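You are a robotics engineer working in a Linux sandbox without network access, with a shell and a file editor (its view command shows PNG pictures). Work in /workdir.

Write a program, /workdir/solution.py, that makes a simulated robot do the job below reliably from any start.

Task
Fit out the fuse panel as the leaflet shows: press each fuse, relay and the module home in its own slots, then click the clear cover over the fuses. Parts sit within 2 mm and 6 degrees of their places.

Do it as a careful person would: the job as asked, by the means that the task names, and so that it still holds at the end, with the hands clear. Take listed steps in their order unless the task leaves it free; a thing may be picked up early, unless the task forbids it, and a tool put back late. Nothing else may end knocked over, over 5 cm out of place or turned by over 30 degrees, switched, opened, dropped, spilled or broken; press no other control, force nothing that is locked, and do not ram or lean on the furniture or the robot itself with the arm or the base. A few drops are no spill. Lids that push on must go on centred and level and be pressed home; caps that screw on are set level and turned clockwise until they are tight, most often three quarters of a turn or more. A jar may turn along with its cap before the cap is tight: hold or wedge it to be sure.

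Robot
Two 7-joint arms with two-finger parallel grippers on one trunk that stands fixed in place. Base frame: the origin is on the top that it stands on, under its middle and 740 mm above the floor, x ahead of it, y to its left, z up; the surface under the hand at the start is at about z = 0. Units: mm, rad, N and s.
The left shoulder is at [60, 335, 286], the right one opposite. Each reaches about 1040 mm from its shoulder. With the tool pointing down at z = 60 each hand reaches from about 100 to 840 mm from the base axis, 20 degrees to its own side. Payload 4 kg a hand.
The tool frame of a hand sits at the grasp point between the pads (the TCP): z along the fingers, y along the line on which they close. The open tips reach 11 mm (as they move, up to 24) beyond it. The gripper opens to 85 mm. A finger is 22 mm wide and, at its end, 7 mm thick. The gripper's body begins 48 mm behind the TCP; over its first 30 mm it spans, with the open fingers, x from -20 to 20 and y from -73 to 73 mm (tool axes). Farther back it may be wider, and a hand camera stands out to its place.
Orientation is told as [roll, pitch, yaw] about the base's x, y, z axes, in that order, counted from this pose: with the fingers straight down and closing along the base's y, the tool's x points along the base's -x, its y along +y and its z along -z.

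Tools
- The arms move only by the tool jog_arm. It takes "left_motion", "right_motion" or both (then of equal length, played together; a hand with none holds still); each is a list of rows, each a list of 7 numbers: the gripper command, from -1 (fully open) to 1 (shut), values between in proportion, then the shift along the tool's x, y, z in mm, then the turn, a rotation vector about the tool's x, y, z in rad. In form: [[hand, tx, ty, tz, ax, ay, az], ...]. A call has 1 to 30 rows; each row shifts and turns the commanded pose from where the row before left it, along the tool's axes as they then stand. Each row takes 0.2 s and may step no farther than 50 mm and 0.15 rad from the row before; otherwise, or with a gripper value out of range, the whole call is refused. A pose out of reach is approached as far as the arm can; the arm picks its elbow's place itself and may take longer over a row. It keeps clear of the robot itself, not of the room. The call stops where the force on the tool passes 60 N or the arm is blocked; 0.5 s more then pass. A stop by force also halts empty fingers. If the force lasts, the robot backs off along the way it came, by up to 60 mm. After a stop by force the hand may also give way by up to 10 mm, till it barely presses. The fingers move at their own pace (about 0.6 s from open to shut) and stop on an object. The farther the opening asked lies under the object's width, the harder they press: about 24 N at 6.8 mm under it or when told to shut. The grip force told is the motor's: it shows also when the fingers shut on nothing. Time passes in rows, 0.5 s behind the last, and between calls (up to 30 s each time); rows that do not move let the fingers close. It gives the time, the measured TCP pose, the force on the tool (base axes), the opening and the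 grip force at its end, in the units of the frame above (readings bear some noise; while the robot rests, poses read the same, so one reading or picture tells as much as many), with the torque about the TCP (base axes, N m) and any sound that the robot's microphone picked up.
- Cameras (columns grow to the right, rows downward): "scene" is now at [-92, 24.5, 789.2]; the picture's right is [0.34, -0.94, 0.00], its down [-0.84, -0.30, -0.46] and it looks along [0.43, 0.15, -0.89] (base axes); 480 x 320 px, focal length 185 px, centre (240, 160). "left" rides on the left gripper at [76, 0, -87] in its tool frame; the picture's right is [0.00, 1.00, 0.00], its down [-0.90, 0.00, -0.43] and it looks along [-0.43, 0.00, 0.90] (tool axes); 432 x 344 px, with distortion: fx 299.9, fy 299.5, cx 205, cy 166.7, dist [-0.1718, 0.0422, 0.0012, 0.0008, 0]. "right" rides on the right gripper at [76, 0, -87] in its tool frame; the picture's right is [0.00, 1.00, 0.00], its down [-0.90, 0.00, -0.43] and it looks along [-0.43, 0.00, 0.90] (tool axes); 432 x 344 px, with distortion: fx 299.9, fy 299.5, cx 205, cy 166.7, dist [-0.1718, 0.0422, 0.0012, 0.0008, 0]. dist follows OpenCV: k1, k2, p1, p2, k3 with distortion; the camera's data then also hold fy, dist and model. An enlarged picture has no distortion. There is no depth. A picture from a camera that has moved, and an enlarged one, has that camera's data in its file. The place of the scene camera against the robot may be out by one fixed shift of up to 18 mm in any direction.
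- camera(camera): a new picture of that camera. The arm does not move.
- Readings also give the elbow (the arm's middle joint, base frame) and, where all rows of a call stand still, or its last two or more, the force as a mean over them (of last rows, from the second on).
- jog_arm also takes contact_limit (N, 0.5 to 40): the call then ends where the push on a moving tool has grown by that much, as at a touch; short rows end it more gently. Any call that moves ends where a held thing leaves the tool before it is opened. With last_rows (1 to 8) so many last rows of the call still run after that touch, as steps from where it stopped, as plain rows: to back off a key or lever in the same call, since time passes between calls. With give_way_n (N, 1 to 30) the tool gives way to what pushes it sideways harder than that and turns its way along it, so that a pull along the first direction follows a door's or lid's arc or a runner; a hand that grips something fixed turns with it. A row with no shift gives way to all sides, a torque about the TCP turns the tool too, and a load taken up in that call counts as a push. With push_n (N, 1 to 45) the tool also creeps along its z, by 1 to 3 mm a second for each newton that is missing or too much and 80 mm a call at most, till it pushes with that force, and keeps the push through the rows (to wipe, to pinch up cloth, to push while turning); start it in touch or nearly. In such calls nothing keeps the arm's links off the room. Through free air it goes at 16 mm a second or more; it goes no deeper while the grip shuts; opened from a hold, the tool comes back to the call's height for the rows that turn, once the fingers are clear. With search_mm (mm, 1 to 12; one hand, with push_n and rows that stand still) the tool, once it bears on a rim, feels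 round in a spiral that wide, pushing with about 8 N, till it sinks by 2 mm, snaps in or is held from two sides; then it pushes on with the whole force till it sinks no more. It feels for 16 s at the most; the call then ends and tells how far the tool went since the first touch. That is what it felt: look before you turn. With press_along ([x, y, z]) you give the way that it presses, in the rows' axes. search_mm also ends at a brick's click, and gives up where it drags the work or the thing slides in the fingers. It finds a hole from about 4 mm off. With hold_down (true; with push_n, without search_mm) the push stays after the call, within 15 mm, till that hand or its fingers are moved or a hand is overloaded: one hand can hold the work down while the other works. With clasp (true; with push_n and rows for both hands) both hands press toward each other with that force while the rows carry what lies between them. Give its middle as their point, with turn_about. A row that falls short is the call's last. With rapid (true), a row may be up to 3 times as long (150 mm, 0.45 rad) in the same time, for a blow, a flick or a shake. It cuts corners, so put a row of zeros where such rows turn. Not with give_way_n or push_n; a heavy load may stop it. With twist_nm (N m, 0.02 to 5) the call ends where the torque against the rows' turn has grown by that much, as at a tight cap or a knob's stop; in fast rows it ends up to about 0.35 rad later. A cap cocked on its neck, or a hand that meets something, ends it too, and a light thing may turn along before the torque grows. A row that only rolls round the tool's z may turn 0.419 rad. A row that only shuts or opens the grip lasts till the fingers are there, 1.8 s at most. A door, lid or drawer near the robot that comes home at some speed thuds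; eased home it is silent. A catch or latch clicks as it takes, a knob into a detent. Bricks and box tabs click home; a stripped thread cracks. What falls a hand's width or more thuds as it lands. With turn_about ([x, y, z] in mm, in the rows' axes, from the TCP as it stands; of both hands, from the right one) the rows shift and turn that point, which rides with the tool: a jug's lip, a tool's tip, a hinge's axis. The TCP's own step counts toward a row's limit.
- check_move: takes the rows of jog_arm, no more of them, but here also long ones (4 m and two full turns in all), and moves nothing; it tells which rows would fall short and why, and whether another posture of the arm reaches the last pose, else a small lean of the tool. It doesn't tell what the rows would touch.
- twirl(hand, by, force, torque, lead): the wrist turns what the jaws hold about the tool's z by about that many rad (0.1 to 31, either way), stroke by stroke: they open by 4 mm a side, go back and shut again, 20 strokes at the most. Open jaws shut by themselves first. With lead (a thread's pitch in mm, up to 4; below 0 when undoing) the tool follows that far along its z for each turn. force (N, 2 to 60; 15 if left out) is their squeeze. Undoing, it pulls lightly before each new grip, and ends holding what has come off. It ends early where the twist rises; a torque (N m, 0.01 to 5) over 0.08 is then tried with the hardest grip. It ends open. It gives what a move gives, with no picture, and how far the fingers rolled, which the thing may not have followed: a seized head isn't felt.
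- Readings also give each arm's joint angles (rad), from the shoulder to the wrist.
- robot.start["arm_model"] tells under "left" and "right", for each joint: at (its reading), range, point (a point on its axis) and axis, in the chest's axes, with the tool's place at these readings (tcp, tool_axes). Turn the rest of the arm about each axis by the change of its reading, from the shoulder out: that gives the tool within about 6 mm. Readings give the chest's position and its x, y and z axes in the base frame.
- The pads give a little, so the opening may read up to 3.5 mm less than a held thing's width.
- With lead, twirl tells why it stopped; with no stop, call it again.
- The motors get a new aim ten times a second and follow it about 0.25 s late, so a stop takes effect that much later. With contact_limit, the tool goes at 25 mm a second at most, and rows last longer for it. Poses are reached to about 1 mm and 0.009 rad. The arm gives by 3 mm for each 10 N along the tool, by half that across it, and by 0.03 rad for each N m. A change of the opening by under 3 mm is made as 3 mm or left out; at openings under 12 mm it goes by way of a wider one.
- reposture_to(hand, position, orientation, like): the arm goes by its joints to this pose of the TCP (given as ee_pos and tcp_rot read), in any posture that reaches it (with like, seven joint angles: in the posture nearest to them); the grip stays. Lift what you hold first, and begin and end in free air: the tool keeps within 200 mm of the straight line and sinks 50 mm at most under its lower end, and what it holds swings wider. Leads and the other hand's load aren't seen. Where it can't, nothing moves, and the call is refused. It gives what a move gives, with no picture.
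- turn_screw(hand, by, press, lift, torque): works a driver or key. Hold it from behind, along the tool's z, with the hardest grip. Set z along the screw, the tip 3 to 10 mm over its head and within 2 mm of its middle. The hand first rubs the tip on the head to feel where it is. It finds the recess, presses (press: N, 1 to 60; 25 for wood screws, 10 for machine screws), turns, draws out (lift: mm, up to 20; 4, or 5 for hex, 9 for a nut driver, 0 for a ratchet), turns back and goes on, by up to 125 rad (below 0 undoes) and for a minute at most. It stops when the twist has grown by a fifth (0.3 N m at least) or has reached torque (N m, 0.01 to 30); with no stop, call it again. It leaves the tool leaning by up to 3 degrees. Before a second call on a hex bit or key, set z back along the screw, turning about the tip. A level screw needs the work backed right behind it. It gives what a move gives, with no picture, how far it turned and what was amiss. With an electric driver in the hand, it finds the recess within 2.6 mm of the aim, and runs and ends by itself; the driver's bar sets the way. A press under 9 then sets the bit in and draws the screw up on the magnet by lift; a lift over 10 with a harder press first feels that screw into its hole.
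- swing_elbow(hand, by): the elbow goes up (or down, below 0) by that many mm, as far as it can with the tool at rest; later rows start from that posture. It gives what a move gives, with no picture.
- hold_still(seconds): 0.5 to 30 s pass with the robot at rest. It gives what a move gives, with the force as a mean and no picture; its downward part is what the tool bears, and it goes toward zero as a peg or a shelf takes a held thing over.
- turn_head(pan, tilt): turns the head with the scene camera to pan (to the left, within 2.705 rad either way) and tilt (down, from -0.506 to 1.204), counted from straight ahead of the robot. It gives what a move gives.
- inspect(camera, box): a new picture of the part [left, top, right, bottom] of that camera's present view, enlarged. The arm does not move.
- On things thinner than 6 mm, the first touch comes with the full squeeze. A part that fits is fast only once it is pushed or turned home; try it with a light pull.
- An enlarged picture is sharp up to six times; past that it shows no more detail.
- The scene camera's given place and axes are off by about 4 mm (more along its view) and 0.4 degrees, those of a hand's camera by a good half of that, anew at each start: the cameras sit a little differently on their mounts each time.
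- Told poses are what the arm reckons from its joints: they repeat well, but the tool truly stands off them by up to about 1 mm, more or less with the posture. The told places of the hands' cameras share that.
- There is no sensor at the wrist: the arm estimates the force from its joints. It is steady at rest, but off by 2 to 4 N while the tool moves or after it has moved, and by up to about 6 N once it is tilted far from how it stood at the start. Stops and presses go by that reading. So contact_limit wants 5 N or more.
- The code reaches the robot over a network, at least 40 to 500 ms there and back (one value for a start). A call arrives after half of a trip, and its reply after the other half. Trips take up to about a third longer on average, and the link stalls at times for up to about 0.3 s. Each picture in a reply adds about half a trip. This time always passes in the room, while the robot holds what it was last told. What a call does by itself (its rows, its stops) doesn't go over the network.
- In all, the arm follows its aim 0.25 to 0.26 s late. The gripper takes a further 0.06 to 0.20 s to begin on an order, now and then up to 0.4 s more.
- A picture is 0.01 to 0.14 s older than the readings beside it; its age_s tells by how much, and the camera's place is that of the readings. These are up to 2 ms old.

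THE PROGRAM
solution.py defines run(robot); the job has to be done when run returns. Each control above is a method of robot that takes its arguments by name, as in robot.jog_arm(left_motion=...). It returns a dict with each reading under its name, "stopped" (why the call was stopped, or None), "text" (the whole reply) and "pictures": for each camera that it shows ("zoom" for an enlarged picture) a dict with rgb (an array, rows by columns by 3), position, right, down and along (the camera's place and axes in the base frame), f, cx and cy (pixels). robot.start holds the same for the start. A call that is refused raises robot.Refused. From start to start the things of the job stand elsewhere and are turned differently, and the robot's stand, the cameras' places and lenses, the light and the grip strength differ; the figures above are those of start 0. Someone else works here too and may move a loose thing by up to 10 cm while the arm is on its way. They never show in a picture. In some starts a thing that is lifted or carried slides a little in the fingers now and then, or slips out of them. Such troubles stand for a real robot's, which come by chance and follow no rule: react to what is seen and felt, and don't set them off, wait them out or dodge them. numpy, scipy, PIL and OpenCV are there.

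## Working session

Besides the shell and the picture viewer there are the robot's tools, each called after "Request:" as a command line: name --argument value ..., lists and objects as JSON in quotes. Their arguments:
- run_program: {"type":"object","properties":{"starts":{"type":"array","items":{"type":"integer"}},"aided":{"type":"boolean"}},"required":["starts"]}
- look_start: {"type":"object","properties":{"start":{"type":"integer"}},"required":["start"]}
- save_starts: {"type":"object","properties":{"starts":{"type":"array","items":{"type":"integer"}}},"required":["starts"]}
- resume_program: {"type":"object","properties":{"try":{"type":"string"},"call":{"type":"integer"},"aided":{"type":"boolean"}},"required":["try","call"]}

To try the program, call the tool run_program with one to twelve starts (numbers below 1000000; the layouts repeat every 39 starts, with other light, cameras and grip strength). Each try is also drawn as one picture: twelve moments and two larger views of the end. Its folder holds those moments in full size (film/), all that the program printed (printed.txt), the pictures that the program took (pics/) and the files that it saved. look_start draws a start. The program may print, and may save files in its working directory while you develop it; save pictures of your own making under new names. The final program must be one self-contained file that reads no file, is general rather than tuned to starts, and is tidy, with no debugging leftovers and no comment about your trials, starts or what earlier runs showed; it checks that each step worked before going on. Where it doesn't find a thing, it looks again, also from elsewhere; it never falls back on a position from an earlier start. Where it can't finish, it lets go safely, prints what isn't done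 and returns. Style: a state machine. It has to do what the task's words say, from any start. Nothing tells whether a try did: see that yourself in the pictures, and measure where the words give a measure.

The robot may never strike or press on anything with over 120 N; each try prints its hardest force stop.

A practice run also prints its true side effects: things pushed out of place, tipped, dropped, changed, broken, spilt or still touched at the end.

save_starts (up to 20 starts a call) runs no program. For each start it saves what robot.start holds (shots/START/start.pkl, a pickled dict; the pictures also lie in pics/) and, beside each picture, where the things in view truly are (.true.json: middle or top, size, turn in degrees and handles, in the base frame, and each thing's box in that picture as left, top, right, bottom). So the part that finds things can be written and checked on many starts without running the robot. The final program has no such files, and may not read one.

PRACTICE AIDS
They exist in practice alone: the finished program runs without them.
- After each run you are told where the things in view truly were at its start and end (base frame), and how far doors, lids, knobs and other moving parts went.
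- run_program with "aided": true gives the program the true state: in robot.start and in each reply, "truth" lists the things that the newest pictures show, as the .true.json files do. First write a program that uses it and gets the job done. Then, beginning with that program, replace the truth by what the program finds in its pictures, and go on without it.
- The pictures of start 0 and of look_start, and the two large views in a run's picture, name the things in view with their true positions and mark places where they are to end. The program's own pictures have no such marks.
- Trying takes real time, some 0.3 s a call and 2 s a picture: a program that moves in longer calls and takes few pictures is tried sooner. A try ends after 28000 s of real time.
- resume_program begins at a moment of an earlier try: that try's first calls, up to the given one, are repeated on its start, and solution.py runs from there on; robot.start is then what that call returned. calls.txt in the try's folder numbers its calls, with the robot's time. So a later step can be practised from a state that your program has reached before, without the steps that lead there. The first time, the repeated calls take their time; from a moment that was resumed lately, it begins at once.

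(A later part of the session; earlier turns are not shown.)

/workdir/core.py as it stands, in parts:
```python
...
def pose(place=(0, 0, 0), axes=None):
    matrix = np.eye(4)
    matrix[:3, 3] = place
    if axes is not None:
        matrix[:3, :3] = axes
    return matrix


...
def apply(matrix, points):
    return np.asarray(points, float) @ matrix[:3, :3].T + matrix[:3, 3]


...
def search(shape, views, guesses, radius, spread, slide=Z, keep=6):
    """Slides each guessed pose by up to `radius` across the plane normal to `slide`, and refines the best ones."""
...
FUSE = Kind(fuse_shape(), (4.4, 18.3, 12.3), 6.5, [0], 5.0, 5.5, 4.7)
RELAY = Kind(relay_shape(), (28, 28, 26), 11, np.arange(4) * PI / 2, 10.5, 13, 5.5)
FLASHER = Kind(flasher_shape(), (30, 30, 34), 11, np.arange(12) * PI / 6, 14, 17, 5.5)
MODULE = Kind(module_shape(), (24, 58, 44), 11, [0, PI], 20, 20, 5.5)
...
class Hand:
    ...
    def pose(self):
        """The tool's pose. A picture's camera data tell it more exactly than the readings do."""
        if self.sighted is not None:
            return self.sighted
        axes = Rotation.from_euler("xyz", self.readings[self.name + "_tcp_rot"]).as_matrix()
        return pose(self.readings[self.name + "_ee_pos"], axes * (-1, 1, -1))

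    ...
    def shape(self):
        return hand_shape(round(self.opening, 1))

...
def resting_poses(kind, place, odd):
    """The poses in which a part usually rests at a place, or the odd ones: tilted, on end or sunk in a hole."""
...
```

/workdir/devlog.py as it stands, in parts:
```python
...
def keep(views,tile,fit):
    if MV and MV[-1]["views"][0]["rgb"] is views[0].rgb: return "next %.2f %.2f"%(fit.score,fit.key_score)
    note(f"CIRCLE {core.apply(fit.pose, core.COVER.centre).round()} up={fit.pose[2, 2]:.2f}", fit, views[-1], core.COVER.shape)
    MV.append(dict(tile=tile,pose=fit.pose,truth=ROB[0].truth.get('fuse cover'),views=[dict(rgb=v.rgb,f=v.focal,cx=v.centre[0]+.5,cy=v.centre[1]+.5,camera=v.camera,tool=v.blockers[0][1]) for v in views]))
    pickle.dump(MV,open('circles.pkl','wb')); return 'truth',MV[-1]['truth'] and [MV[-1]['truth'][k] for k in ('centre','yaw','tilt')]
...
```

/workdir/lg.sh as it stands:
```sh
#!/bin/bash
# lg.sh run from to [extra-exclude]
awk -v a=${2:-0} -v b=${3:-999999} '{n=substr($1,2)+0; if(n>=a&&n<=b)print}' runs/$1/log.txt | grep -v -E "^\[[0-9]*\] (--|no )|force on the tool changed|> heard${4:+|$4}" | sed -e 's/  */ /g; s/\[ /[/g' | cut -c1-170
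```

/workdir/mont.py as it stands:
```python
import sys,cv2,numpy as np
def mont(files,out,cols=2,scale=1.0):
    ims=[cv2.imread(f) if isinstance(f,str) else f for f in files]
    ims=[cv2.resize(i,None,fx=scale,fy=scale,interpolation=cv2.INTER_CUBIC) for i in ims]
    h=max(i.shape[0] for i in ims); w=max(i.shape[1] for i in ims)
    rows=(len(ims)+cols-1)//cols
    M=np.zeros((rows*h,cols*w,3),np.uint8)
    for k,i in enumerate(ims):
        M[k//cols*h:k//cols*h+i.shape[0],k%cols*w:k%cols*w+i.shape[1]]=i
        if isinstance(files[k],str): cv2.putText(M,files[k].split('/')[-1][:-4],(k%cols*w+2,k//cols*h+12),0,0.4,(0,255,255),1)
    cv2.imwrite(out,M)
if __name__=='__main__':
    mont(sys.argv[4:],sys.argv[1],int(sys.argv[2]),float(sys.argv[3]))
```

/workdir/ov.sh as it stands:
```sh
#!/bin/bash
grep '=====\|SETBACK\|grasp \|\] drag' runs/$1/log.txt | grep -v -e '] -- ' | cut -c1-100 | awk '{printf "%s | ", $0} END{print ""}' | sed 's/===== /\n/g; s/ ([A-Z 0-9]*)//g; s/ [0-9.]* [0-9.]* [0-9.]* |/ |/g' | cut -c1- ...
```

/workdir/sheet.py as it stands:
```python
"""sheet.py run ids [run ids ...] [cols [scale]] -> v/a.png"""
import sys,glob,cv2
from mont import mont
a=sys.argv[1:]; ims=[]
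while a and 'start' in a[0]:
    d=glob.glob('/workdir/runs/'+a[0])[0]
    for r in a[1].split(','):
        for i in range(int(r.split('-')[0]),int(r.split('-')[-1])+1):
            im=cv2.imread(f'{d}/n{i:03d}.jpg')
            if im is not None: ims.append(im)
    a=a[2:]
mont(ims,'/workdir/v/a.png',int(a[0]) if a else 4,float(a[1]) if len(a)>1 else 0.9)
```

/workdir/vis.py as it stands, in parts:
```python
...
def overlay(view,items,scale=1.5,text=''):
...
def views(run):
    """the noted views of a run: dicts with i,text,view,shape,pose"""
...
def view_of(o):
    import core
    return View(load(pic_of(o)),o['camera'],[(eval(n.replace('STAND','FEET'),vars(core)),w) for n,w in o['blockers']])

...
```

```bash
cd /workdir && ./lg.sh 073_start531 640 860 | cut -c1-170 | head -120
```

```text
[640] push 25 [0.15 0.08 -0.53] [-1. -0.3 24.2] ['snap']
[642] pressed -0.33 ['snap']
[642] ===== blue relay (BEAM)
[643] grasp left offer 1 28.0 40.0 0.32
[646] above #160 s=0.78 k=0.72 [0.65 1.33 1.59 1.12 -0.3 0.32]
[651] width 28.1 [-0.1 1.8 -1.6] 36.9 [-0.05 -0.59 -0.3 ] [-0.64 0.62 -0.3 2.19 0.48 0.39 1.59]
[655] rolls [0.72 0.32 0.4 0.35]
[655] held left blue [221.62 0.43 128.5 ] #161 s=0.74 k=0.72 [0. 0.93 1.23 0.85 0.07 -0.03]
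[658] meet -0.4 [-0.44 0.86 0.11 1.71 -0.57 1.38 -0.44] [0.91 0.97 0.3 1.28 -1.33 1.05 -0.13]
[660] taker pads #162 s=0.51 k=0.00 [-0.07 -0.02 -0.01 -0. 0. -0. ]
[660] giver pads #163 s=0.61 k=0.00 [0.41 -0.14 -0.95 -0.01 -0.01 0.06]
[660] rolls [0.59 0.23 0.3 0.24]
[660] held left grey/blue [240. 0.1 67. ] #164 s=0.54 k=0.59 [-0.1 -1.61 -1.77 -2.83 0.16 0.01]
[662] taken 14.6 28.1 [1.7 -1.1 -0.8] [0. -0.2 -0.3]
[666] taker pads #165 s=0.76 k=0.00 [0.32 -0.29 -0.74 0. -0. -0. ]
[666] rolls [0.42 0.16 0.2 0.17]
[666] held right blue [221.71 0.5 104.5 ] #166 s=0.48 k=0.42 [1.09 -0.16 -0.7 0.26 2.61 -0.16]
[666] own ref c=0.84 #167 s=0.67 k=0.18 [0.04 0.05 -0.06 0.15 0.12 -0.09]
[673] own c=0.81/0.84 #168 s=0.62 k=0.14 [0. 0. 0. 0. 0. 0.]
[674] panel #169 s=0.63 k=0.57 [-0.48 0.62 -0.78 -0.12 0.09 0.06]
[676] own c=0.85/0.84 #170 s=0.65 k=0.11 [0. 0. 0. 0. 0. 0.]
[677] panel #171 s=0.61 k=0.54 [-0.7 0.19 0.03 0.04 -0. -0.03]
[679] off [0.06 0.37 13.18 0. 0.44 0.19] 14.24 [1.55 1.25 0.57 0.58 -0.11 1.27 1.8 ]
[680] push 17 [-3.82 0.53 9.45] [3. -7.4 25.8] []
[681] push 21 [-4.05 0.73 8.78] [3.8 -6.3 28.9] []
[682] push 25 [-4.15 1.24 8.29] [3.9 -5.4 32.3] []
[684] stands #172 s=0.82 k=0.33 [0.93 1.15 9.65 0.04 -0.77 -0.48]
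[693] taker pads #173 s=0.79 k=0.00 [-0.44 -0.2 -0.43 0. -0.02 0.01]
[693] rolls [0.66 0.18 0.29 0.21]
[693] held right blue [218.77 0.59 110. ] #174 s=0.53 k=0.66 [0.22 0.01 0.73 -0.5 -4.26 0.27]
[693] own ref c=0.84 #175 s=0.74 k=0.61 [0.52 -0.06 -1.38 0.01 3.06 0.04]
[696] SETBACK blue relay (BEAM) plug the hand does not reach the seat with the part held so
[708] FOUND relay blue [224.44 0.37 146. ] p=0.52 [143. 154. 14.] #176 s=0.69 k=0.62 [133.09 160.89 10.48 33.7 86.76 -32.41]
[708] ===== blue relay (BEAM)
[709] grasp right offer 1.6 28.0 40.0 0.27
[712] above #177 s=0.70 k=0.61 [2.8 0.51 1.17 0.01 -0.97 -0.75]
[717] width 28.1 [2.3 -1. -0.1] 37.3 [0.14 -0.01 -0.45] [1.51 0.77 0.33 1.79 -0.74 0.66 1.73]
[722] rolls [0.7 0.26 0.46 0.23]
[722] held right blue [219.17 0.62 116. ] #178 s=0.76 k=0.70 [1.29 -0.06 0.99 -0.12 0.21 -0.04]
[725] meet 0 [1.05 1.1 0.56 1.22 -1.58 1.17 -1.66] [-0.47 0.75 -0.06 1.63 -0.35 1.36 0.47]
[727] taker pads #179 s=0.69 k=0.00 [0.99 -0.23 0.91 -0. -0. 0. ]
[727] giver pads #180 s=0.60 k=0.00 [0.47 0.4 -1.39 0. -0. -0.02]
[727] rolls [0.55 0.28 0.47 0.28]
[727] held right blue [219.13 0.61 113. ] #181 s=0.48 k=0.55 [-2.02 -0.05 -1.27 0.06 4.33 -0.06]
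[729] taken 13.0 28.7 [0.4 -0.3 1. ] [1.8 -1.8 -1.8]
[733] taker pads #182 s=0.67 k=0.00 [0.1 -0.6 1.85 -0. -0.02 -0.01]
[733] rolls [0.53 0.31 0.34 0.27]
[733] held left blue [219.38 0.63 102. ] #183 s=0.37 k=0.53 [0. -0.09 0.06 1.78 -0.07 -0.04]
[733] SETBACK blue relay (BEAM) measure the part can't be made out in the fingers
[749] FOUND relay blue [223.1 0.42 169. ] p=0.92 [402. 429. 15.] #184 s=0.69 k=0.73 [404.11 416.4 14.35 -90.93 -10.48 4.62]
[749] ===== blue relay (BEAM)
[750] grasp left fetch 5.56 28.0 40.0 0.64
[753] above #185 s=0.87 k=0.68 [-0. 2.87 -0.77 0.4 1.75 -86.51]
[758] width 28.1 [-0.2 -0.6 -1. ] 36.7 [0.18 -0.51 -0.62] [-0.06 0.62 0.33 2.17 -0.49 0.43 -0.94]
[770] FOUND relay blue [220.67 0.57 158. ] p=1.18 [261. 15. 15.] #186 s=0.87 k=0.71 [254.08 27.06 12.75 94.02 -52.46 90.26]
[770] ===== blue relay (BEAM)
[773] grasp right offer 1 28.0 40.0 0.32
[776] above #187 s=0.70 k=0.51 [-3.48 -1.23 1.8 -0.09 1.39 -0.56]
[781] width 28.1 [2. 2.1 1.6] 36.6 [0.94 0.32 -0.19] [1.07 0.67 0.03 1.98 -0.07 0.5 1.13]
[785] rolls [0.69 0.21 0.4 0.21]
[785] held right blue [216.45 0.52 102.5 ] #188 s=0.77 k=0.69 [-2.05 0.06 1.75 -0.03 1.52 0.11]
[788] meet 0 [0.92 1.06 0.27 1.21 -1.36 1.01 -1.68] [-0.44 0.83 0.15 1.61 -0.54 1.49 0.69]
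[790] taker pads #189 s=0.24 k=0.00 [2.5 0.04 -0.08 0. -0. 0. ]
[790] giver pads #190 s=0.45 k=0.00 [0.31 0.23 -1.48 -0.01 0.01 0.07]
[790] rolls [0.68 0.26 0.4 0.24]
[790] held right blue [216. 0.51 113.5 ] #191 s=0.64 k=0.68 [0.3 0.05 -0.24 -0.12 -0.45 0.04]
[792] taken 13.0 28.1 [-1.7 -0.8 1.4] [3.4 0.6 -4.6]
[796] taker pads #192 s=0.76 k=0.00 [0.95 -0.47 1.06 -0. 0.01 0. ]
[796] rolls [0.7 0.27 0.36 0.3 ]
[796] held left blue [219.4 0.59 114. ] #193 s=0.57 k=0.70 [-0.02 -0.68 0.7 0.23 0.12 -0.18]
[796] own ref c=0.86 #194 s=0.85 k=0.50 [0.04 -1.52 -3.13 0.44 -0.07 -0.09]
[803] own c=0.84/0.86 #195 s=0.81 k=0.15 [0. 0. 0. 0. 0. 0.]
[804] panel #196 s=0.76 k=0.52 [1.57 -1.44 0.47 0.03 -0.08 0.08]
[806] own c=0.79/0.86 #197 s=0.78 k=0.09 [0. 0. 0. 0. 0. 0.]
[807] panel #198 s=0.87 k=0.43 [-0.05 -1.56 0.03 -0.01 0.01 0.04]
[809] off [0.15 0.35 13.19 0.06 0.19 0.11] 13.78 [0.35 0.41 0.63 2.47 -0.63 0.41 -0.75]
[810] > stops so far: 1, the hardest at 60 N | stopped in row 8 (left hand): the force on the tool passed its limit at 60 N (the readings are from after the stop); the co
[810] SETBACK blue relay (BEAM) plug the push was stopped (stopped in row 8 (left hand): the force on the tool passed its limit at 60 N (the readings are from after the s
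[811] > stops so far: 1, the hardest at 60 N
[814] > stops so far: 1, the hardest at 60 N
[815] > stops so far: 1, the hardest at 60 N
[816] > stops so far: 1, the hardest at 60 N
[817] > stops so far: 1, the hardest at 60 N
[818] > stops so far: 1, the hardest at 60 N
[819] > stops so far: 1, the hardest at 60 N
[821] > stops so far: 1, the hardest at 60 N
[823] FOUND relay blue [222.08 0.45 170. ] p=0.66 [264. 31. 14.] #199 s=0.77 k=0.80 [258.95 19.01 12.89 22.41 115.74 115.74]
[823] ===== blue relay (BEAM)
[825] > stops so far: 1, the hardest at 60 N
[825] untwist left [0.48 0.23 1.53 1.68 -0.23 1.46 0.37]
[826] untwisted [-0.13 0.07 0.68 1.67 -0.04 1.42 0.12]
[827] grasp right offer 1 28.0 40.0 0.32
[828] > stops so far: 1, the hardest at 60 N
[829] > stops so far: 1, the hardest at 60 N
[830] above #200 s=0.78 k=0.69 [-1.09 -2.96 1.79 0.76 0.56 -0.08]
[831] > stops so far: 1, the hardest at 60 N
[832] > stops so far: 1, the hardest at 60 N
[833] > stops so far: 1, the hardest at 60 N
[834] > stops so far: 1, the hardest at 60 N
[835] > stops so far: 1, the hardest at 60 N
[835] width 28.1 [2.5 0. 0.6] 36.8 [-0.5 0.02 0.2 ] [1.23 0.67 0.26 2. -0.33 0.52 -2.67]
[836] > stops so far: 1, the hardest at 60 N
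[838] > stops so far: 1, the hardest at 60 N
[839] rolls [0.62 0.24 0.31 0.29]
[839] held right blue [216.47 0.5 102. ] #201 s=0.71 k=0.62 [-0.03 -1.71 2.16 -0.69 0.15 -0.07]
[841] > stops so far: 1, the hardest at 60 N
[842] > stops so far: 1, the hardest at 60 N
[842] meet 0 [0.62 1.09 -0.36 1.2 -0.78 0.69 -1.91] [-0.34 0.85 0.32 1.63 -0.63 1.55 0.81]
[844] taker pads #202 s=0.45 k=0.00 [-0.01 -0.86 1.86 0. 0.01 0. ]
[844] giver pads #203 s=0.46 k=0.00 [0.16 0.07 -0.94 -0.02 0.01 0.09]
[844] rolls [0.6 0.26 0.27 0.33]
[844] held right blue [215.48 0.51 91.5 ] #204 s=0.61 k=0.60 [-0.01 0.47 -0.46 0.37 -0.1 -0.11]
[845] > stops so far: 1, the hardest at 60 N
[846] > stops so far: 1, the hardest at 60 N
[846] taken 13.0 28.1 [0.4 -1. 0.8] [1.4 1.1 -0.8]
[847] > stops so far: 1, the hardest at 60 N
[848] > stops so far: 1, the hardest at 60 N
[850] taker pads #205 s=0.77 k=0.00 [0.69 -0.52 1.1 -0. 0.02 0.01]
[850] rolls [0.66 0.28 0.29 0.24]
[850] held left blue [218.64 0.59 112. ] #206 s=0.54 k=0.66 [0.63 -0.06 0.21 -0.14 -0.08 0.01]
```

```bash
cd /workdir && python sheet.py 073_start517 235,238,320,321,323,329 3 0.8
```

```text
(no output)
```

View /workdir/v/a.png

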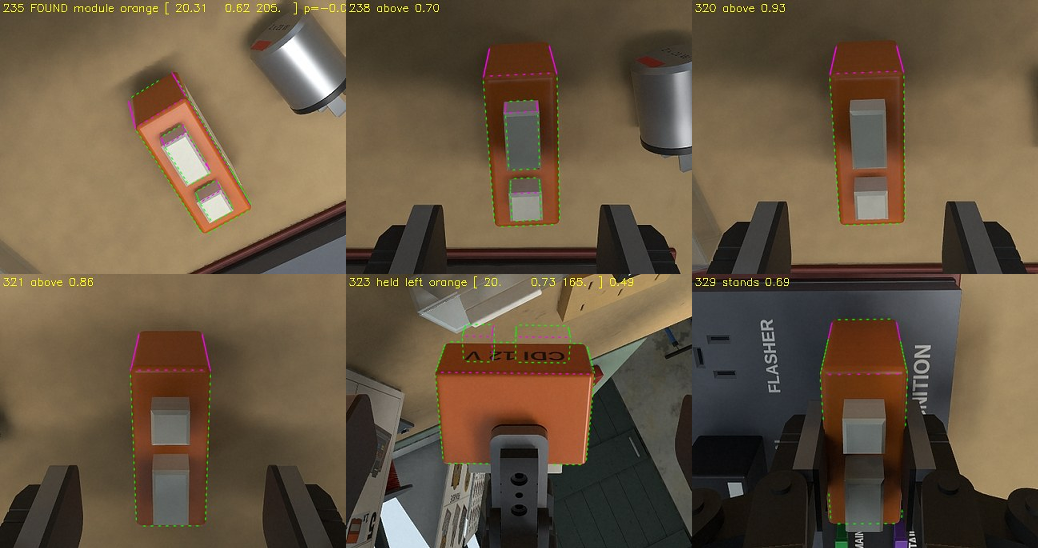

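```bash
cd /workdir && cat warm.py dev_hang.py; grep -n "def settled" -B1 -A11 src/60_bench.py; grep -n "def measure_held" -A22 src/*.py; grep -n "def effort" -A13 src/85_pick.py; grep -n "def rolled" -A4 src/*.py; sed -n '1150,1160p' runs/073_start517/calls.txt | cut -c1-150
```

```text
"""a Job that takes mounts, panel and sheet from an earlier dev run's log"""
import re,pickle,numpy as np,core,devlog,vis
from core import *
def warm(robot,run,done):
    shot=run.split('start')[1]
    w=devlog.Wrap(robot); w.start=dict(pickle.load(open(f'/workdir/shots/{shot}/start.pkl','rb')))
    j=core.Job(w); j.readings.update({k:v for k,v in robot.start.items() if k!='pictures'})
    text=open(f'/workdir/runs/{run}/log.txt').read()
    for h in j.hands:
        v=np.array(re.search(r'\] %s \[(.*?)\]'%h.name,text).group(1).split(),float)
        h.mount=CAMERA_MOUNT@pose(v[:3])@turn(np.radians(v[3:]),1)
    V=vis.views(run); first=lambda t:[o['pose'] for o in V if o['text']==t][0]
    j.bench.panel=first('panel'); j.bench.sheet=pose((first('panel')-first('scene panel'))[:3,3])@first('sheet')
    j.bench.fitted=[LEAFLET[i] for i in done]
    return w,j,V
def go(j,state):
    j.prepare=state; j.run()
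import sys; sys.path.insert(0,'/workdir')
from warm import *
def run(robot):
    w,j,V=warm(robot,'060_start448',range(10))
    o=V[201]; grasp=o['camera']@inverse(j.left.mount)@shift(z=28+FLASHER.radius/3)
    j.step=LEAFLET[10]; j.rounds[j.step]=3; j.holder=j.left; j.left.asked_opening=0
    j.held=pinched(FLASHER,inverse(grasp)@o['pose']); j.setbacks_in_a_row=1; j.rounds[LEAFLET[11]]=99
    go(j,j.recover)
105-
106:    def settled(self, kind, where, eye):
107-        """A fitted pose slid along the line of sight till it rests on what lies under it. An upright part is left
108-        as it is, since its contacts may reach into a hole."""
109-        if kind.reach and where[2, 2] > 0.75:
110-            return where
111-        corners = apply(where, kind.shape.corners)
112-        gap = (corners[:, 2] - self.floor(kind, corners)).min()
113-        sight = apply(where, kind.centre) - eye
114-        return pose(-sight * gap / sight[2]) @ where if abs(gap) < 4 + length(sight) / 100 else where
115-
116-    def may_be_cover(self, fit, view):
117-        """Whether one view's fit of the clear cover is to be trusted. That is so on the bare bench alone: the edges of
src/85_pick.py:194:    def measure_held(self, views):
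src/85_pick.py-195-        """Takes the held part's pose, and the turn that its contacts show, from views in the holder's frame."""
src/85_pick.py-196-        kind, fit = self.kind, self.fit_in_hand(views, self.held)
src/85_pick.py-197-        if len(kind.rolls) > 1:
src/85_pick.py-198-            fits = [refine(kind.shape, views, guess, (1, 0.1, 1, 0.003, 0.03, 0.003), 1.5)
src/85_pick.py-199-                    for guess in rolled(kind, fit.pose)]
src/85_pick.py-200-            log("rolls", np.array([f.key_score for f in fits]))
src/85_pick.py-201-            fit = max(fits, key=lambda fit: fit.merit)
src/85_pick.py-202-        colours = {colour_of(view, kind, fit.pose) for view in views[::-1]}
src/85_pick.py-203-        note(f"held {self.holder.name} {'/'.join(map(str, colours))} {np.round(LAST, 2)}", fit, views[0], kind.shape, self.held)
src/85_pick.py-204-        if fit.score < 0.4:
src/85_pick.py-205-            raise Setback("the part can't be made out in the fingers")
src/85_pick.py-206-        self.held = fit.pose
src/85_pick.py-207-        if fit.score > 0.6 and colours & colours_of(kind) & HUES.keys() and self.step.colour not in colours:
src/85_pick.py-208-            raise Setback("the part in the fingers has another colour")
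src/85_pick.py-209-
src/85_pick.py-210-    def watch_held(self, giver, taker):
src/85_pick.py-211-        """Measures the held part with both cameras, once each has seen where the other hand's pads really are.
src/85_pick.py-212-        Returns the taker's pose in the giver's frame. How far the right hand stands ahead of where the left one
src/85_pick.py-213-        reckons it to be is kept for the times when a big part hides the pads."""
src/85_pick.py-214-        kind, lens = self.kind, inverse(giver.mount)
src/85_pick.py-215-        middle = apply(self.holder.pose @ self.held, kind.shape.middle)
src/85_pick.py-216-        tips = apply(taker.pose, Z * (tip_depth(taker.opening) - 8))
24:    def effort(self, hand, grasp, thing):
25-        """What it takes a hand to carry a grasp through to its purpose; None if it can't."""
26-        held = inverse(grasp.tool) @ thing.pose
27-        if not hand.spans(grasp.tool) or grasp.purpose == PLUG and not self.seatings(hand, held):
28-            return None
29-        lean = self.plug_lean(self.other(hand), held) if grasp.purpose == OFFER else 0
30-        if lean is None:
31-            return None
32-        hidden = self.bench.hidden_share(thing, apply(grasp.vantage(thing.kind), hand.mount[:3, 3]))
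33-        poor_views = sum(np.dot(apart(grasp.tool, tool), (1, 40)) < 50 for tool in self.poor_views)
34-        return grasp.cost + hand.strain(grasp.tool) ** 2 + 4 * abs(lean) + 8 * max(hidden - 0.3, 0) + 3 * poor_views
35-
36-    def go_for(self, things, purposes):
37-        """Chooses a grasp for one of the parts and goes to just above it; tells whether there is one."""
src/65_spot.py:179:def rolled(kind, where):
src/65_spot.py-180-    """The poses that a part's body can't tell from the given one."""
src/65_spot.py-181-    return [where @ turn(Z, roll) for roll in kind.rolls]
1150 1742.9 s inspect
1151 1745.0 s check_move
1152 1747.3 s jog_arm
1153 1749.2 s jog_arm
1154 1749.4 s inspect
1155 1752.4 s jog_arm
1156 1752.7 s check_move
1157 1754.4 s jog_arm
1158 1754.6 s inspect
1159 1755.5 s check_move
1160 1760.5 s jog_arm
```

```bash
cd /workdir && cat vis.py | head -40; cat > t10.py <<'E'
import glob,os,vis,numpy as np,core
from core import *
for d in sorted(glob.glob('runs/0[4-7]*_start*')):
    run=os.path.basename(d)
    try: V=vis.views(run)
    except Exception as e: continue
    kind=None
    for i,o in enumerate(V):
        t=o['text']
        if t.startswith('FOUND') and 'cover' not in t and o['pose'][2,2]>0.75:
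            k={'fuse':FUSE,'relay':RELAY,'flasher':FLASHER,'module':MODULE}[t.split()[1]]
            print(run,i,t.split()[1],o['pose'][:3,3].round(),round(apply(o['pose'],k.shape.corners)[:,2].min(),1))
E
timeout 500 python t10.py | tail -60
```

```text
from core import *
import pickle
from mont import mont
np.set_printoptions(precision=2,suppress=True,linewidth=200)
def told(p): return frame(p['position'],p['right'],p['along'])
def overlay(view,items,scale=1.5,text=''):
    im=cv2.resize(view.rgb[...,::-1],None,fx=scale,fy=scale,interpolation=cv2.INTER_CUBIC)
    for shape,w in items:
        P,px,n,wt,k=view.edges_of(shape,w)
        for p,q,ww in zip(px,n,wt):
            c=(p+.5)*scale-.5; t=np.array([q[1],-q[0]])*1.5
            cv2.line(im,tuple(np.round((c-t)*16).astype(int)),tuple(np.round((c+t)*16).astype(int)),(0,255,0) if ww>.4 else (255,0,255),1,cv2.LINE_AA,4)
    cv2.putText(im,text,(3,14),0,.45,(0,255,255),1)
    return im
def bundle(make,par,free,views,poses,spread,iters=4,reach=1.0,verbose=True):
    """dims + per-view pose; make(par)->Shape"""
    par=dict(par); priors=list(poses); poses=list(poses)
    for it in range(iters):
        S=make(par); Sd=[make({**par,k:par[k]+1e-3}) for k in free]
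        nf=len(free); H=np.eye(nf)/3.**2; g=np.zeros(nf); sc=[]
        for i,v in enumerate(views):
            f=refine(S,[v],poses[i],spread,reach,priors[i]); poses[i]=w=f.pose; sc.append(f.score)
            P,px,n,wt,_=v.edges_of(S,w); size=v.pixel_size(P).mean(); span=max(3,reach*(1 if it<iters-2 else .4)/size)
            off,st=v.find_edges(px,n,span)
            pl=unit(np.column_stack([n,-((px+off[:,None]*n-v.centre)*n).sum(1)/v.focal]))@v.camera[:3,:3].T
            r=((P-v.eye)*pl).sum(1); W=wt*st/(1+(r/(.5*span*size))**2)**2/max(.1,size)**2
            L=apply(inverse(w),P); idx=((L[:,None]-S.samples[None,:,:3])**2).sum(2).argmin(1)
            J=np.column_stack([(((s.samples[idx,:3]-S.samples[idx,:3])*1e3@w[:3,:3].T)*pl).sum(1) if len(s.samples)==len(S.samples) else 0*r for s in Sd])
            Jp=np.hstack([pl,np.cross(P-apply(w,S.middle),pl)])
            A=Jp.T*W@Jp+np.diag(1/np.array(spread)**2); B=Jp.T*W@J
            strayed=np.r_[apply(w,S.middle)-apply(priors[i],S.middle),rotvec(w[:3,:3]@priors[i][:3,:3].T)]
            H+=J.T*W@J-B.T@np.linalg.solve(A,B); g+=J.T@(W*r)-B.T@np.linalg.solve(A,Jp.T@(W*r)+strayed/np.array(spread)**2)
        d=-np.linalg.solve(H,g)
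        for k,x in zip(free,d): par[k]+=x
    if verbose: print({k:(round(float(par[k]),2),round(float(s),2)) for k,s in zip(free,np.sqrt(np.diag(np.linalg.inv(H))))},np.round(sc,2))
    return par,poses
import json
from PIL import Image
def load(path):
    path=path.replace('.png','').replace('.json','')
040_start24 205 fuse [234. 170.   8.] 0.5
040_start24 232 fuse [252. 291.  16.] 9.5
040_start24 286 fuse [326. 241.   9.] 1.8
040_start24 291 fuse [223. 166.  10.] 2.7
040_start65 313 fuse [199.  42.  26.] 19.7
040_start65 459 fuse [265.  -7.   6.] -1.1
040_start65 565 fuse [184.  -7.  11.] 4.2
042_start53 17 fuse [246.  93.  16.] 9.3
046_start131 14 fuse [248.  93.  15.] 9.4
047_start138 12 fuse [ 417. -252.    6.] -0.3
047_start169 207 fuse [250. 291.  31.] 23.8
047_start169 376 module [247. 281.  30.] 18.3
047_start169 389 module [247. 280.  27.] 15.4
047_start169 407 module [247. 280.  26.] 14.6
047_start169 432 module [248. 281.  21.] 10.2
047_start169 442 module [247. 281.  19.] 8.2
047_start169 452 module [248. 281.  18.] 6.8
047_start169 467 module [247. 280.  20.] 8.3
047_start169 480 module [247. 281.  19.] 8.3
047_start169 492 module [248. 281.  19.] 8.2
047_start169 509 module [248. 280.  20.] 8.6
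047_start169 522 module [248. 281.  19.] 8.1
047_start169 535 module [247. 280.  20.] 8.7
047_start169 547 module [247. 280.  20.] 8.7
047_start169 558 module [248. 281.  18.] 7.0
047_start169 573 module [248. 281.  18.] 6.9
047_start169 589 module [248. 281.  18.] 6.8
047_start169 598 module [247. 280.  20.] 8.7
053_start69 344 flasher [258. -24.  14.] 2.9
054_start199 195 flasher [410.   7.   9.] -2.6
054_start199 213 flasher [340.  81.   9.] -2.7
054_start209 17 fuse [246.  92.  17.] 10.2
054_start69 413 flasher [259. -25.  16.] 5.0
056_start408 58 fuse [452.  99.  24.] 17.6
056_start410 184 fuse [209. 146.  15.] 8.6
060_start438 174 flasher [ 434. -130.    9.] -2.6
060_start443 16 fuse [247.  92.  17.] 10.4
060_start448 197 flasher [409.  43.   4.] -7.4
065_start448 433 flasher [399. 142.   8.] -3.0
073_start517 741 module [243.   6.   9.] -5.5
073_start521 14 fuse [245.  92.  16.] 8.5
073_start531 94 fuse [260. 354.  34.] 27.0
```

```bash
cd /workdir && python mont.py v/a.png 3 0.8 runs/054_start199/n195.jpg runs/054_start199/n213.jpg runs/060_start438/n174.jpg runs/060_start448/n197.jpg runs/065_start448/n433.jpg runs/073_start517/n741.jpg; cat sheet.py | head -20
```

```text
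"""sheet.py run ids [run ids ...] [cols [scale]] -> v/a.png"""
import sys,glob,cv2
from mont import mont
a=sys.argv[1:]; ims=[]
while a and 'start' in a[0]:
    d=glob.glob('/workdir/runs/'+a[0])[0]
    for r in a[1].split(','):
        for i in range(int(r.split('-')[0]),int(r.split('-')[-1])+1):
            im=cv2.imread(f'{d}/n{i:03d}.jpg')
            if im is not None: ims.append(im)
    a=a[2:]
mont(ims,'/workdir/v/a.png',int(a[0]) if a else 4,float(a[1]) if len(a)>1 else 0.9)
```

View /workdir/v/a.png

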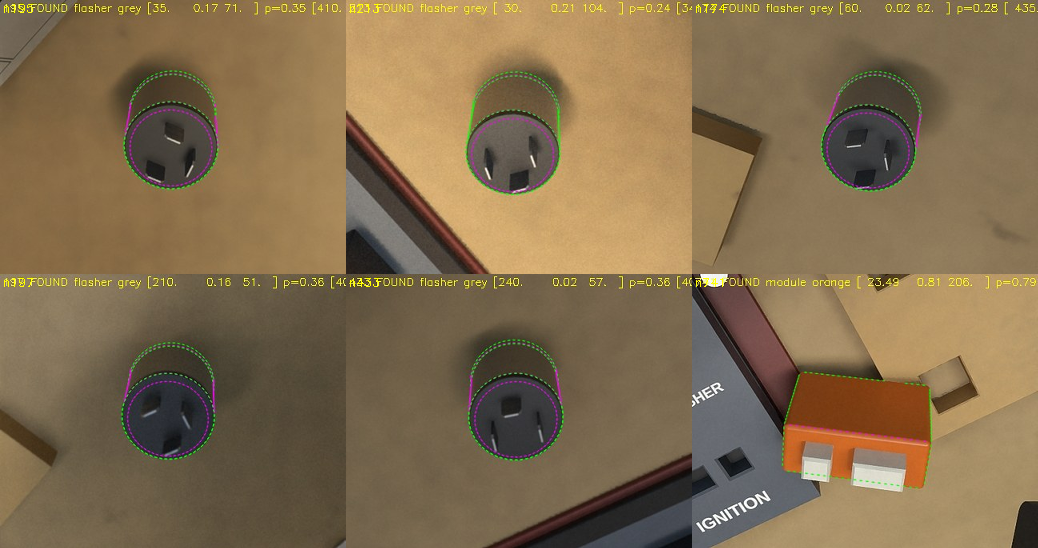

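```bash
cd /workdir && sed -n 40,80p vis.py; cat > t10.py <<'E'
import glob,os,vis,numpy as np,core
from core import *
from mont import mont
ims=[]
def trial(run,i,k,floor):
    o=vis.views(run)[i]; v=vis.view_of(o) if 'run' in o or True else None
    c=apply(o['pose'],k.centre); place=np.r_[c[:2],floor]
    g=resting_poses(k,place,True); sp=(9,9,3,.25,.25,1)
    f=search(k.shape,[v],g,4+k.radius/2,sp)[0]
    u=search(k.shape,[v],[x for x in g if x[2,2]<-.9],4+k.radius/2,sp)[0]
    print(run,i,'best up=%.2f s=%.2f k=%.2f | upended up=%.2f s=%.2f k=%.2f'%(f.pose[2,2],f.score,f.key_score,u.pose[2,2],u.score,u.key_score),u.pose[:3,3].round())
    ims.append(vis.overlay(v,[(k.shape,u.pose)],0.7,'%.2f %.2f'%(u.score,u.key_score)))
for a in [('054_start199',195,FLASHER,0),('054_start199',213,FLASHER,0),('060_start438',174,FLASHER,0),('060_start448',197,FLASHER,0),('065_start448',433,FLASHER,0),('073_start517',741,MODULE,0),('073_start517',320,MODULE,0),('073_start517',321,MODULE,0),('073_start517',330,MODULE,22),
  ('053_start69',344,FLASHER,14),('054_start69',413,FLASHER,14),('047_start169',376,MODULE,22),('047_start169',452,MODULE,22),('042_start53',17,FUSE,22),('054_start209',17,FUSE,22),('073_start521',14,FUSE,22),('073_start531',94,FUSE,29),('047_start138',12,FUSE,0),('056_start408',58,FUSE,14),('056_start410',184,FUSE,14)]:
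    try: trial(*a)
    except Exception as e: print(a[:2],repr(e))
mont(ims,'v/a.png',5,0.9)
E
python t10.py
```

```text
    path=path.replace('.png','').replace('.json','')
    p=json.load(open(path+'.json')); p['rgb']=np.array(Image.open(path+'.png').convert('RGB')); return p
def vec(M): return np.r_[M[:3,3],np.degrees(rotvec(M))]
def views(run):
    """the noted views of a run: dicts with i,text,view,shape,pose"""
    import core,glob
    d=glob.glob('/workdir/runs/'+run)[0]; f=open(d+'/views.pkl','rb'); out=[]
    while True:
        try: out.append(pickle.load(f))
        except EOFError: break
    for o in out: o['dir']=d
    return out
def view_of(o):
    import core
    return View(load(pic_of(o)),o['camera'],[(eval(n.replace('STAND','FEET'),vars(core)),w) for n,w in o['blockers']])

_TH={}
def pic_of(o):
    import glob,os
    d=o['dir']; th=lambda f: cv2.resize(cv2.imread(f),(27,21),interpolation=cv2.INTER_AREA)[2:].astype(np.int16)
    if d not in _TH:
        c=d+'/thumbs.pkl'
        if not os.path.exists(c):
            F=sorted(glob.glob(d+'/pics/*zoom.png')); pickle.dump((F,np.array([th(f) for f in F])),open(c,'wb'))
        _TH[d]=pickle.load(open(c,'rb'))
    F,T=_TH[d]; return F[np.abs(T-th(f"{d}/n{o['i']:03d}.jpg")).mean((1,2,3)).argmin()]
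054_start199 195 best up=1.00 s=0.62 k=0.00 | upended up=-1.00 s=0.77 k=0.74 [408.   9.  33.]
054_start199 213 best up=1.00 s=0.59 k=0.00 | upended up=-1.00 s=0.76 k=0.71 [338.  79.  33.]
060_start438 174 best up=1.00 s=0.60 k=0.00 | upended up=-1.00 s=0.79 k=0.76 [ 431. -130.   33.]
060_start448 197 best up=1.00 s=0.58 k=0.00 | upended up=-1.00 s=0.76 k=0.70 [410.  42.  31.]
065_start448 433 best up=1.00 s=0.59 k=0.00 | upended up=-1.00 s=0.76 k=0.73 [397. 143.  33.]
073_start517 741 best up=-0.98 s=0.48 k=0.58 | upended up=-0.98 s=0.80 k=0.69 [244.  15.  52.]
073_start517 320 best up=1.00 s=0.93 k=0.00 | upended up=-1.00 s=0.69 k=0.40 [417. 122.  43.]
073_start517 321 best up=1.00 s=0.86 k=0.00 | upended up=-1.00 s=0.63 k=0.38 [419. 122.  43.]
073_start517 330 best up=-1.00 s=0.69 k=0.49 | upended up=-1.00 s=0.69 k=0.49 [250.  81.  64.]
053_start69 344 best up=1.00 s=0.75 k=0.00 | upended up=-0.99 s=0.51 k=0.24 [255. -24.  42.]
054_start69 413 best up=1.00 s=0.79 k=0.00 | upended up=-1.00 s=0.59 k=0.27 [256. -24.  41.]
047_start169 376 best up=0.99 s=0.85 k=0.00 | upended up=-0.99 s=0.64 k=0.29 [241. 281.  72.]
047_start169 452 best up=1.00 s=0.84 k=0.00 | upended up=-1.00 s=0.48 k=0.24 [248. 282.  62.]
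042_start53 17 best up=0.99 s=0.70 k=0.00 | upended up=-1.00 s=0.32 k=0.33 [249.  87.  35.]
054_start209 17 best up=0.86 s=0.68 k=0.00 | upended up=-1.00 s=0.26 k=0.29 [248.  88.  34.]
073_start521 14 best up=0.99 s=0.73 k=0.00 | upended up=-1.00 s=0.30 k=0.21 [246.  88.  34.]
073_start531 94 best up=0.99 s=0.78 k=0.20 | upended up=-1.00 s=0.45 k=0.37 [259. 354.  41.]
047_start138 12 best up=0.12 s=0.32 k=0.02 | upended up=-1.00 s=0.46 k=0.00 [ 407. -251.   12.]
056_start408 58 best up=0.91 s=0.67 k=0.00 | upended up=-1.00 s=0.32 k=0.27 [452.  99.  25.]
056_start410 184 best up=1.00 s=0.66 k=0.76 | upended up=-1.00 s=0.49 k=0.54 [219. 152.  27.]
```

```bash
cd /workdir && python - <<'E'
import glob,re,collections
c=collections.Counter(); ex=[]
for f in sorted(glob.glob('runs/0[5-7]*_start*/log.txt')):
    n=0; step=None
    for l in open(f):
        m=re.search(r'===== (.*)',l)
        if m and m.group(1)!=step: 
            if n: c[n]+=1
            step=m.group(1); n=0
        m=re.search(r'\] grasp \w+ (\w+)',l)
        if m:
            if m.group(1)=='drag': n+=1
            else:
                if n: c[n]+=1
                if n>=4: ex.append((f[5:17],step,n,l[:6]))
                n=0
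print(sorted(c.items())); print(*ex,sep='\n')
E
grep -n "def recognise" -A6 src/65_spot.py; grep -n "cost = (50" src/*.py; for r in 054_start199 060_start438 060_start448; do grep -n "FOUND flasher" runs/$r/log.txt | cut -c1-120; done; ls shots | tr '\n' ' '
```

```text
[(1, 55), (2, 13), (3, 4), (4, 4), (5, 2), (6, 1), (7, 2), (14, 1)]
('053_start68/', 'red fuse (LAMP 10)', 4, '[158] ')
('053_start73/', 'green fuse (MAIN 30)', 14, '[406] ')
('053_start73/', 'green fuse (MAIN 30)', 5, '[488] ')
('054_start185', 'red fuse (LAMP 10)', 4, '[150] ')
('054_start197', 'red fuse (LAMP 10)', 4, '[171] ')
('056_start385', 'green fuse (MAIN 30)', 7, '[365] ')
('056_start410', 'green fuse (MAIN 30)', 7, '[812] ')
('060_start431', 'red fuse (LAMP 10)', 4, '[153] ')
('065_start448', 'flasher relay', 5, '[1364]')
('073_start517', 'ignition module', 6, '[1159]')
130:def recognise(kind, view, place, odd):
131-    """The best fit of a kind of part that rests near a place."""
132-    tilt = 0.25 if odd else 0.06
133-    return search(kind.shape, [view], resting_poses(kind, place, odd), 4 + kind.radius / 2,
134-                  (9, 9, 3, tilt, tilt, 1))[0]
135-
136-
src/70_grasp.py:103:        cost = (50 if thing.kind is COVER else 9) + abs(lean) + 3 * (lean > 0.7) + abs(along)
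41:[75] FOUND flasher grey [ 32.73   0.11 101.  ] p=0.20 [406.   1.  15.] #21 s=0.69 k=0.69 [390.51   8.84  14.41 -39.21
531:[822] FOUND flasher grey [35.    0.17 71.  ] p=0.35 [410.   6.  26.] #195 s=0.62 k=0.00 [409.77   6.94   8.77   2.85
576:[897] FOUND flasher grey [ 40.     0.08 112.  ] p=0.17 [345.  82.  15.] #207 s=0.80 k=0.71 [ 328.78   76.36   15.33 
595:[928] FOUND flasher grey [ 30.     0.21 104.  ] p=0.24 [341.  82.  26.] #213 s=0.59 k=0.00 [340.4   81.39   8.69  -0
611:[959] FOUND flasher grey [ 40.     0.11 110.  ] p=0.06 [343.  90.  15.] #216 s=0.81 k=0.81 [326.78  84.89  14.94 -87
640:[998] FOUND flasher grey [200.     0.05 113.  ] p=0.26 [434. -44.  15.] #225 s=0.83 k=0.86 [419.39 -52.79  15.81 -74
29:[82] FOUND flasher grey [213.6    0.18 138.  ] p=0.18 [ 460. -169.   15.] #23 s=0.80 k=0.73 [ 461.25 -152.22   15.36 
401:[638] FOUND flasher grey [214.62   0.2  130.  ] p=0.18 [ 448. -278.   15.] #157 s=0.80 k=0.76 [ 438.13 -264.33   15.
429:[680] FOUND flasher grey [60.    0.02 62.  ] p=0.28 [ 435. -130.   26.] #174 s=0.60 k=0.00 [ 433.85 -129.89    8.79 
517:[824] FOUND flasher grey [210.     0.06  95.  ] p=0.12 [397. 135.  15.] #206 s=0.77 k=0.76 [381.46 127.37  14.89  50
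29:[62] FOUND flasher grey [210.     0.08  95.  ] p=0.14 [449. -25.  15.] #23 s=0.72 k=0.82 [464.59 -18.24  14.92 -70.3 
471:[813] FOUND flasher grey [210.     0.16  51.  ] p=0.36 [409.  44.  21.] #197 s=0.55 k=0.00 [ 409.24   43.4     3.71 
486:[844] FOUND flasher grey [218.82   0.09  96.5 ] p=0.17 [397. 131.  15.] #200 s=0.72 k=0.62 [381.49 123.68  14.76 -17
539:[946] FOUND flasher grey [212.9    0.13 121.5 ] p=0.17 [170.   5.  15.] #202 s=0.78 k=0.66 [152.75   6.81  14.69 -10
558:[974] FOUND flasher grey [212.31   0.12 107.  ] p=0.23 [288.  -6.  19.] #205 s=0.74 k=0.63 [303.84  -6.49  15.11  12
573:[1000] FOUND flasher grey [217.5    0.09  89.  ] p=0.20 [345. -41.  16.] #209 s=0.68 k=0.45 [353.09 -54.51  13.01 -8
0 1 10 11 118 12 13 14 15 157 16 17 18 19 2 24 26 3 369 4 431 448 452 5 6 65 7 8 9 92 
```

Request:
save_starts --starts '[517,199,438]'

```text
shots/517: start.pkl, pics/000_scene.true.json, pics/000_right.true.json, pics/000_left.true.json
shots/199: start.pkl, pics/000_scene.true.json, pics/000_right.true.json, pics/000_left.true.json
shots/438: start.pkl, pics/000_scene.true.json, pics/000_right.true.json, pics/000_left.true.json
```

```bash
cd /workdir && ./ov.sh 056_start385 | grep -A12 "green" | head -16 | cut -c1-130; ./ov.sh 056_start410 | grep "green" | cut -c1-130; ./lg.sh 054_start199 780 830 | cut -c1-140 | tail -22; ./lg.sh 060_start438 640 690 | cut -c1-140
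```

```text
green fuse | [263] grasp left drag 9.6 | [269] drag [-34.44  83.15   0.  ] | [279] 
green fuse | [286] grasp left drag 9.3 | [296] 
green fuse | [297] grasp left drag 9.6 | [301] 
green fuse | [302] grasp left drag 9.6 | [308] drag [-53.03  53.03   0.  ] | [318] 
green fuse | [319] grasp left drag 9.6 | [325] drag [-26.79  64.67   0.  ] | [336] 
green fuse | [337] grasp left drag 9.5 | [343] drag [-10.61  10.61   0.  ] | [353] 
green fuse | [354] grasp left drag 9.6 | [357] SETBACK green fuse pick the part is no longer there | [359] 
green fuse | [365] grasp left fetch 6.27 | [389] 
green fuse | [393] grasp right offer 1 | [405] SETBACK green fuse hand_over the right hand did not get where it was sent (stopped 
green fuse | [412] grasp right offer 1 | [458] 
yellow fuse | [459] grasp left fetch 5.37 | [481] 
yellow fuse | [484] grasp right offer 1 | [532] 
blue fuse | [533] grasp left fetch 5.37 | [556] 
blue fuse | [560] grasp right offer 1 | [621] 
purple fuse | [622] grasp left drag 9.3 | [628] drag [-28.28  28.28   0.  ] | [637] 
purple fuse | [638] grasp left drag 9.5 | [644] drag [-23.1    9.57   0.  ] | [654] 
green fuse | [667] grasp right drag 9.3 | [673] drag [15.  0.  0.] | [688] 
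green fuse | [689] grasp right drag 9.3 | [695] drag [13.86 -5.74  0.  ] | [709] 
green fuse | [710] grasp right drag 9.3 | [716] drag [73.91 30.61  0.  ] | [729] 
green fuse | [732] grasp right drag 9.3 | [739] drag [13.86 -5.74  0.  ] | [751] 
green fuse | [752] grasp right drag 9.3 | [758] drag [60.05 24.87  0.  ] | [771] 
green fuse | [774] grasp right drag 9.3 | [780] drag [55.  0.  0.] | [790] 
green fuse | [791] grasp right drag 9.3 | [797] drag [55.  0.  0.] | [808] 
green fuse | [812] grasp left offer 1 | [857] 
[780] panel #187 s=0.85 k=0.67 [-0.1 -1.56 0.06 0.01 -0.02 0.01]
[782] own c=0.75/0.85 #188 s=0.64 k=0.00 [0. 0. 0. 0. 0. 0.]
[783] panel #189 s=0.87 k=0.68 [-0.13 -0.04 0.09 0.01 -0.02 0.04]
[785] off [-0.79 0.03 12.83 -0.34 0.26 -0.3 ] 20.05 [1.44 0.44 0.4 2.22 -0.34 0.53 -2.34]
[786] push 17 [0.68 0.1 0.71] [-0.6 0.8 19.3] ['snap']
[792] touch 0.1 ['snap']
[793] push 25 [0.05 0.45 0.1 ] [-1.7 -0.4 26.5] ['snap']
[795] pressed 0.2 ['snap']
[795] ===== flasher relay
[796] grasp left offer 1 30.0 42.0 0.4
[800] above #190 s=0.80 k=0.79 [0.82 0.33 1.41 0.99 -0.11 1.07]
[805] width 30.4 [-1.3 -0.1 2.2] 31.2 [-0.01 0.4 0.2 ] [0.36 0.86 -0.64 1.77 0.72 0.76 2.24]
[806] > stopped in row 6 (left hand): the held thing left the tool; the commanded pose is now the measured one
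[806] SETBACK flasher relay pick the part did not come up with the hand
[808] ===== flasher relay
[822] FOUND flasher grey [35. 0.17 71. ] p=0.35 [410. 6. 26.] #195 s=0.62 k=0.00 [409.77 6.94 8.77 2.85 -2.9 146.56]
[825] grasp right plug 0 30.0 42.0 0.4
[828] above #196 s=0.57 k=0.00 [1.97 -0.7 -4.36 -1.49 2.66 24.57]
[642] above #158 s=0.83 k=0.74 [-0.57 0.1 1.11 -0.32 0.76 -1.78]
[647] width 30.0 [-1.5 2.4 0.5] 44.5 [-0.34 -0.49 0.12] [0.35 0.62 0.05 2.14 0.48 0.36 1.45]
[650] SETBACK flasher relay hand_over the right hand did not get where it was sent (stopped in row 13 (right hand): the held thing left the 
[652] ===== flasher relay
[680] FOUND flasher grey [60. 0.02 62. ] p=0.28 [435. -130. 26.] #174 s=0.60 k=0.00 [433.85 -129.89 8.79 -1.97 3.14 -43.33]
[681] grasp right plug 0 30.0 42.0 0.4
[684] above #175 s=0.58 k=0.00 [-1.19 -1.09 -3.62 -2.08 0.32 143.37]
[689] width 30.4 [-0.2 0.4 -0.1] 45.0 [0.55 -0.41 0.62] [0.68 0.69 0.28 1.86 -0.26 0.69 -0.07]
```

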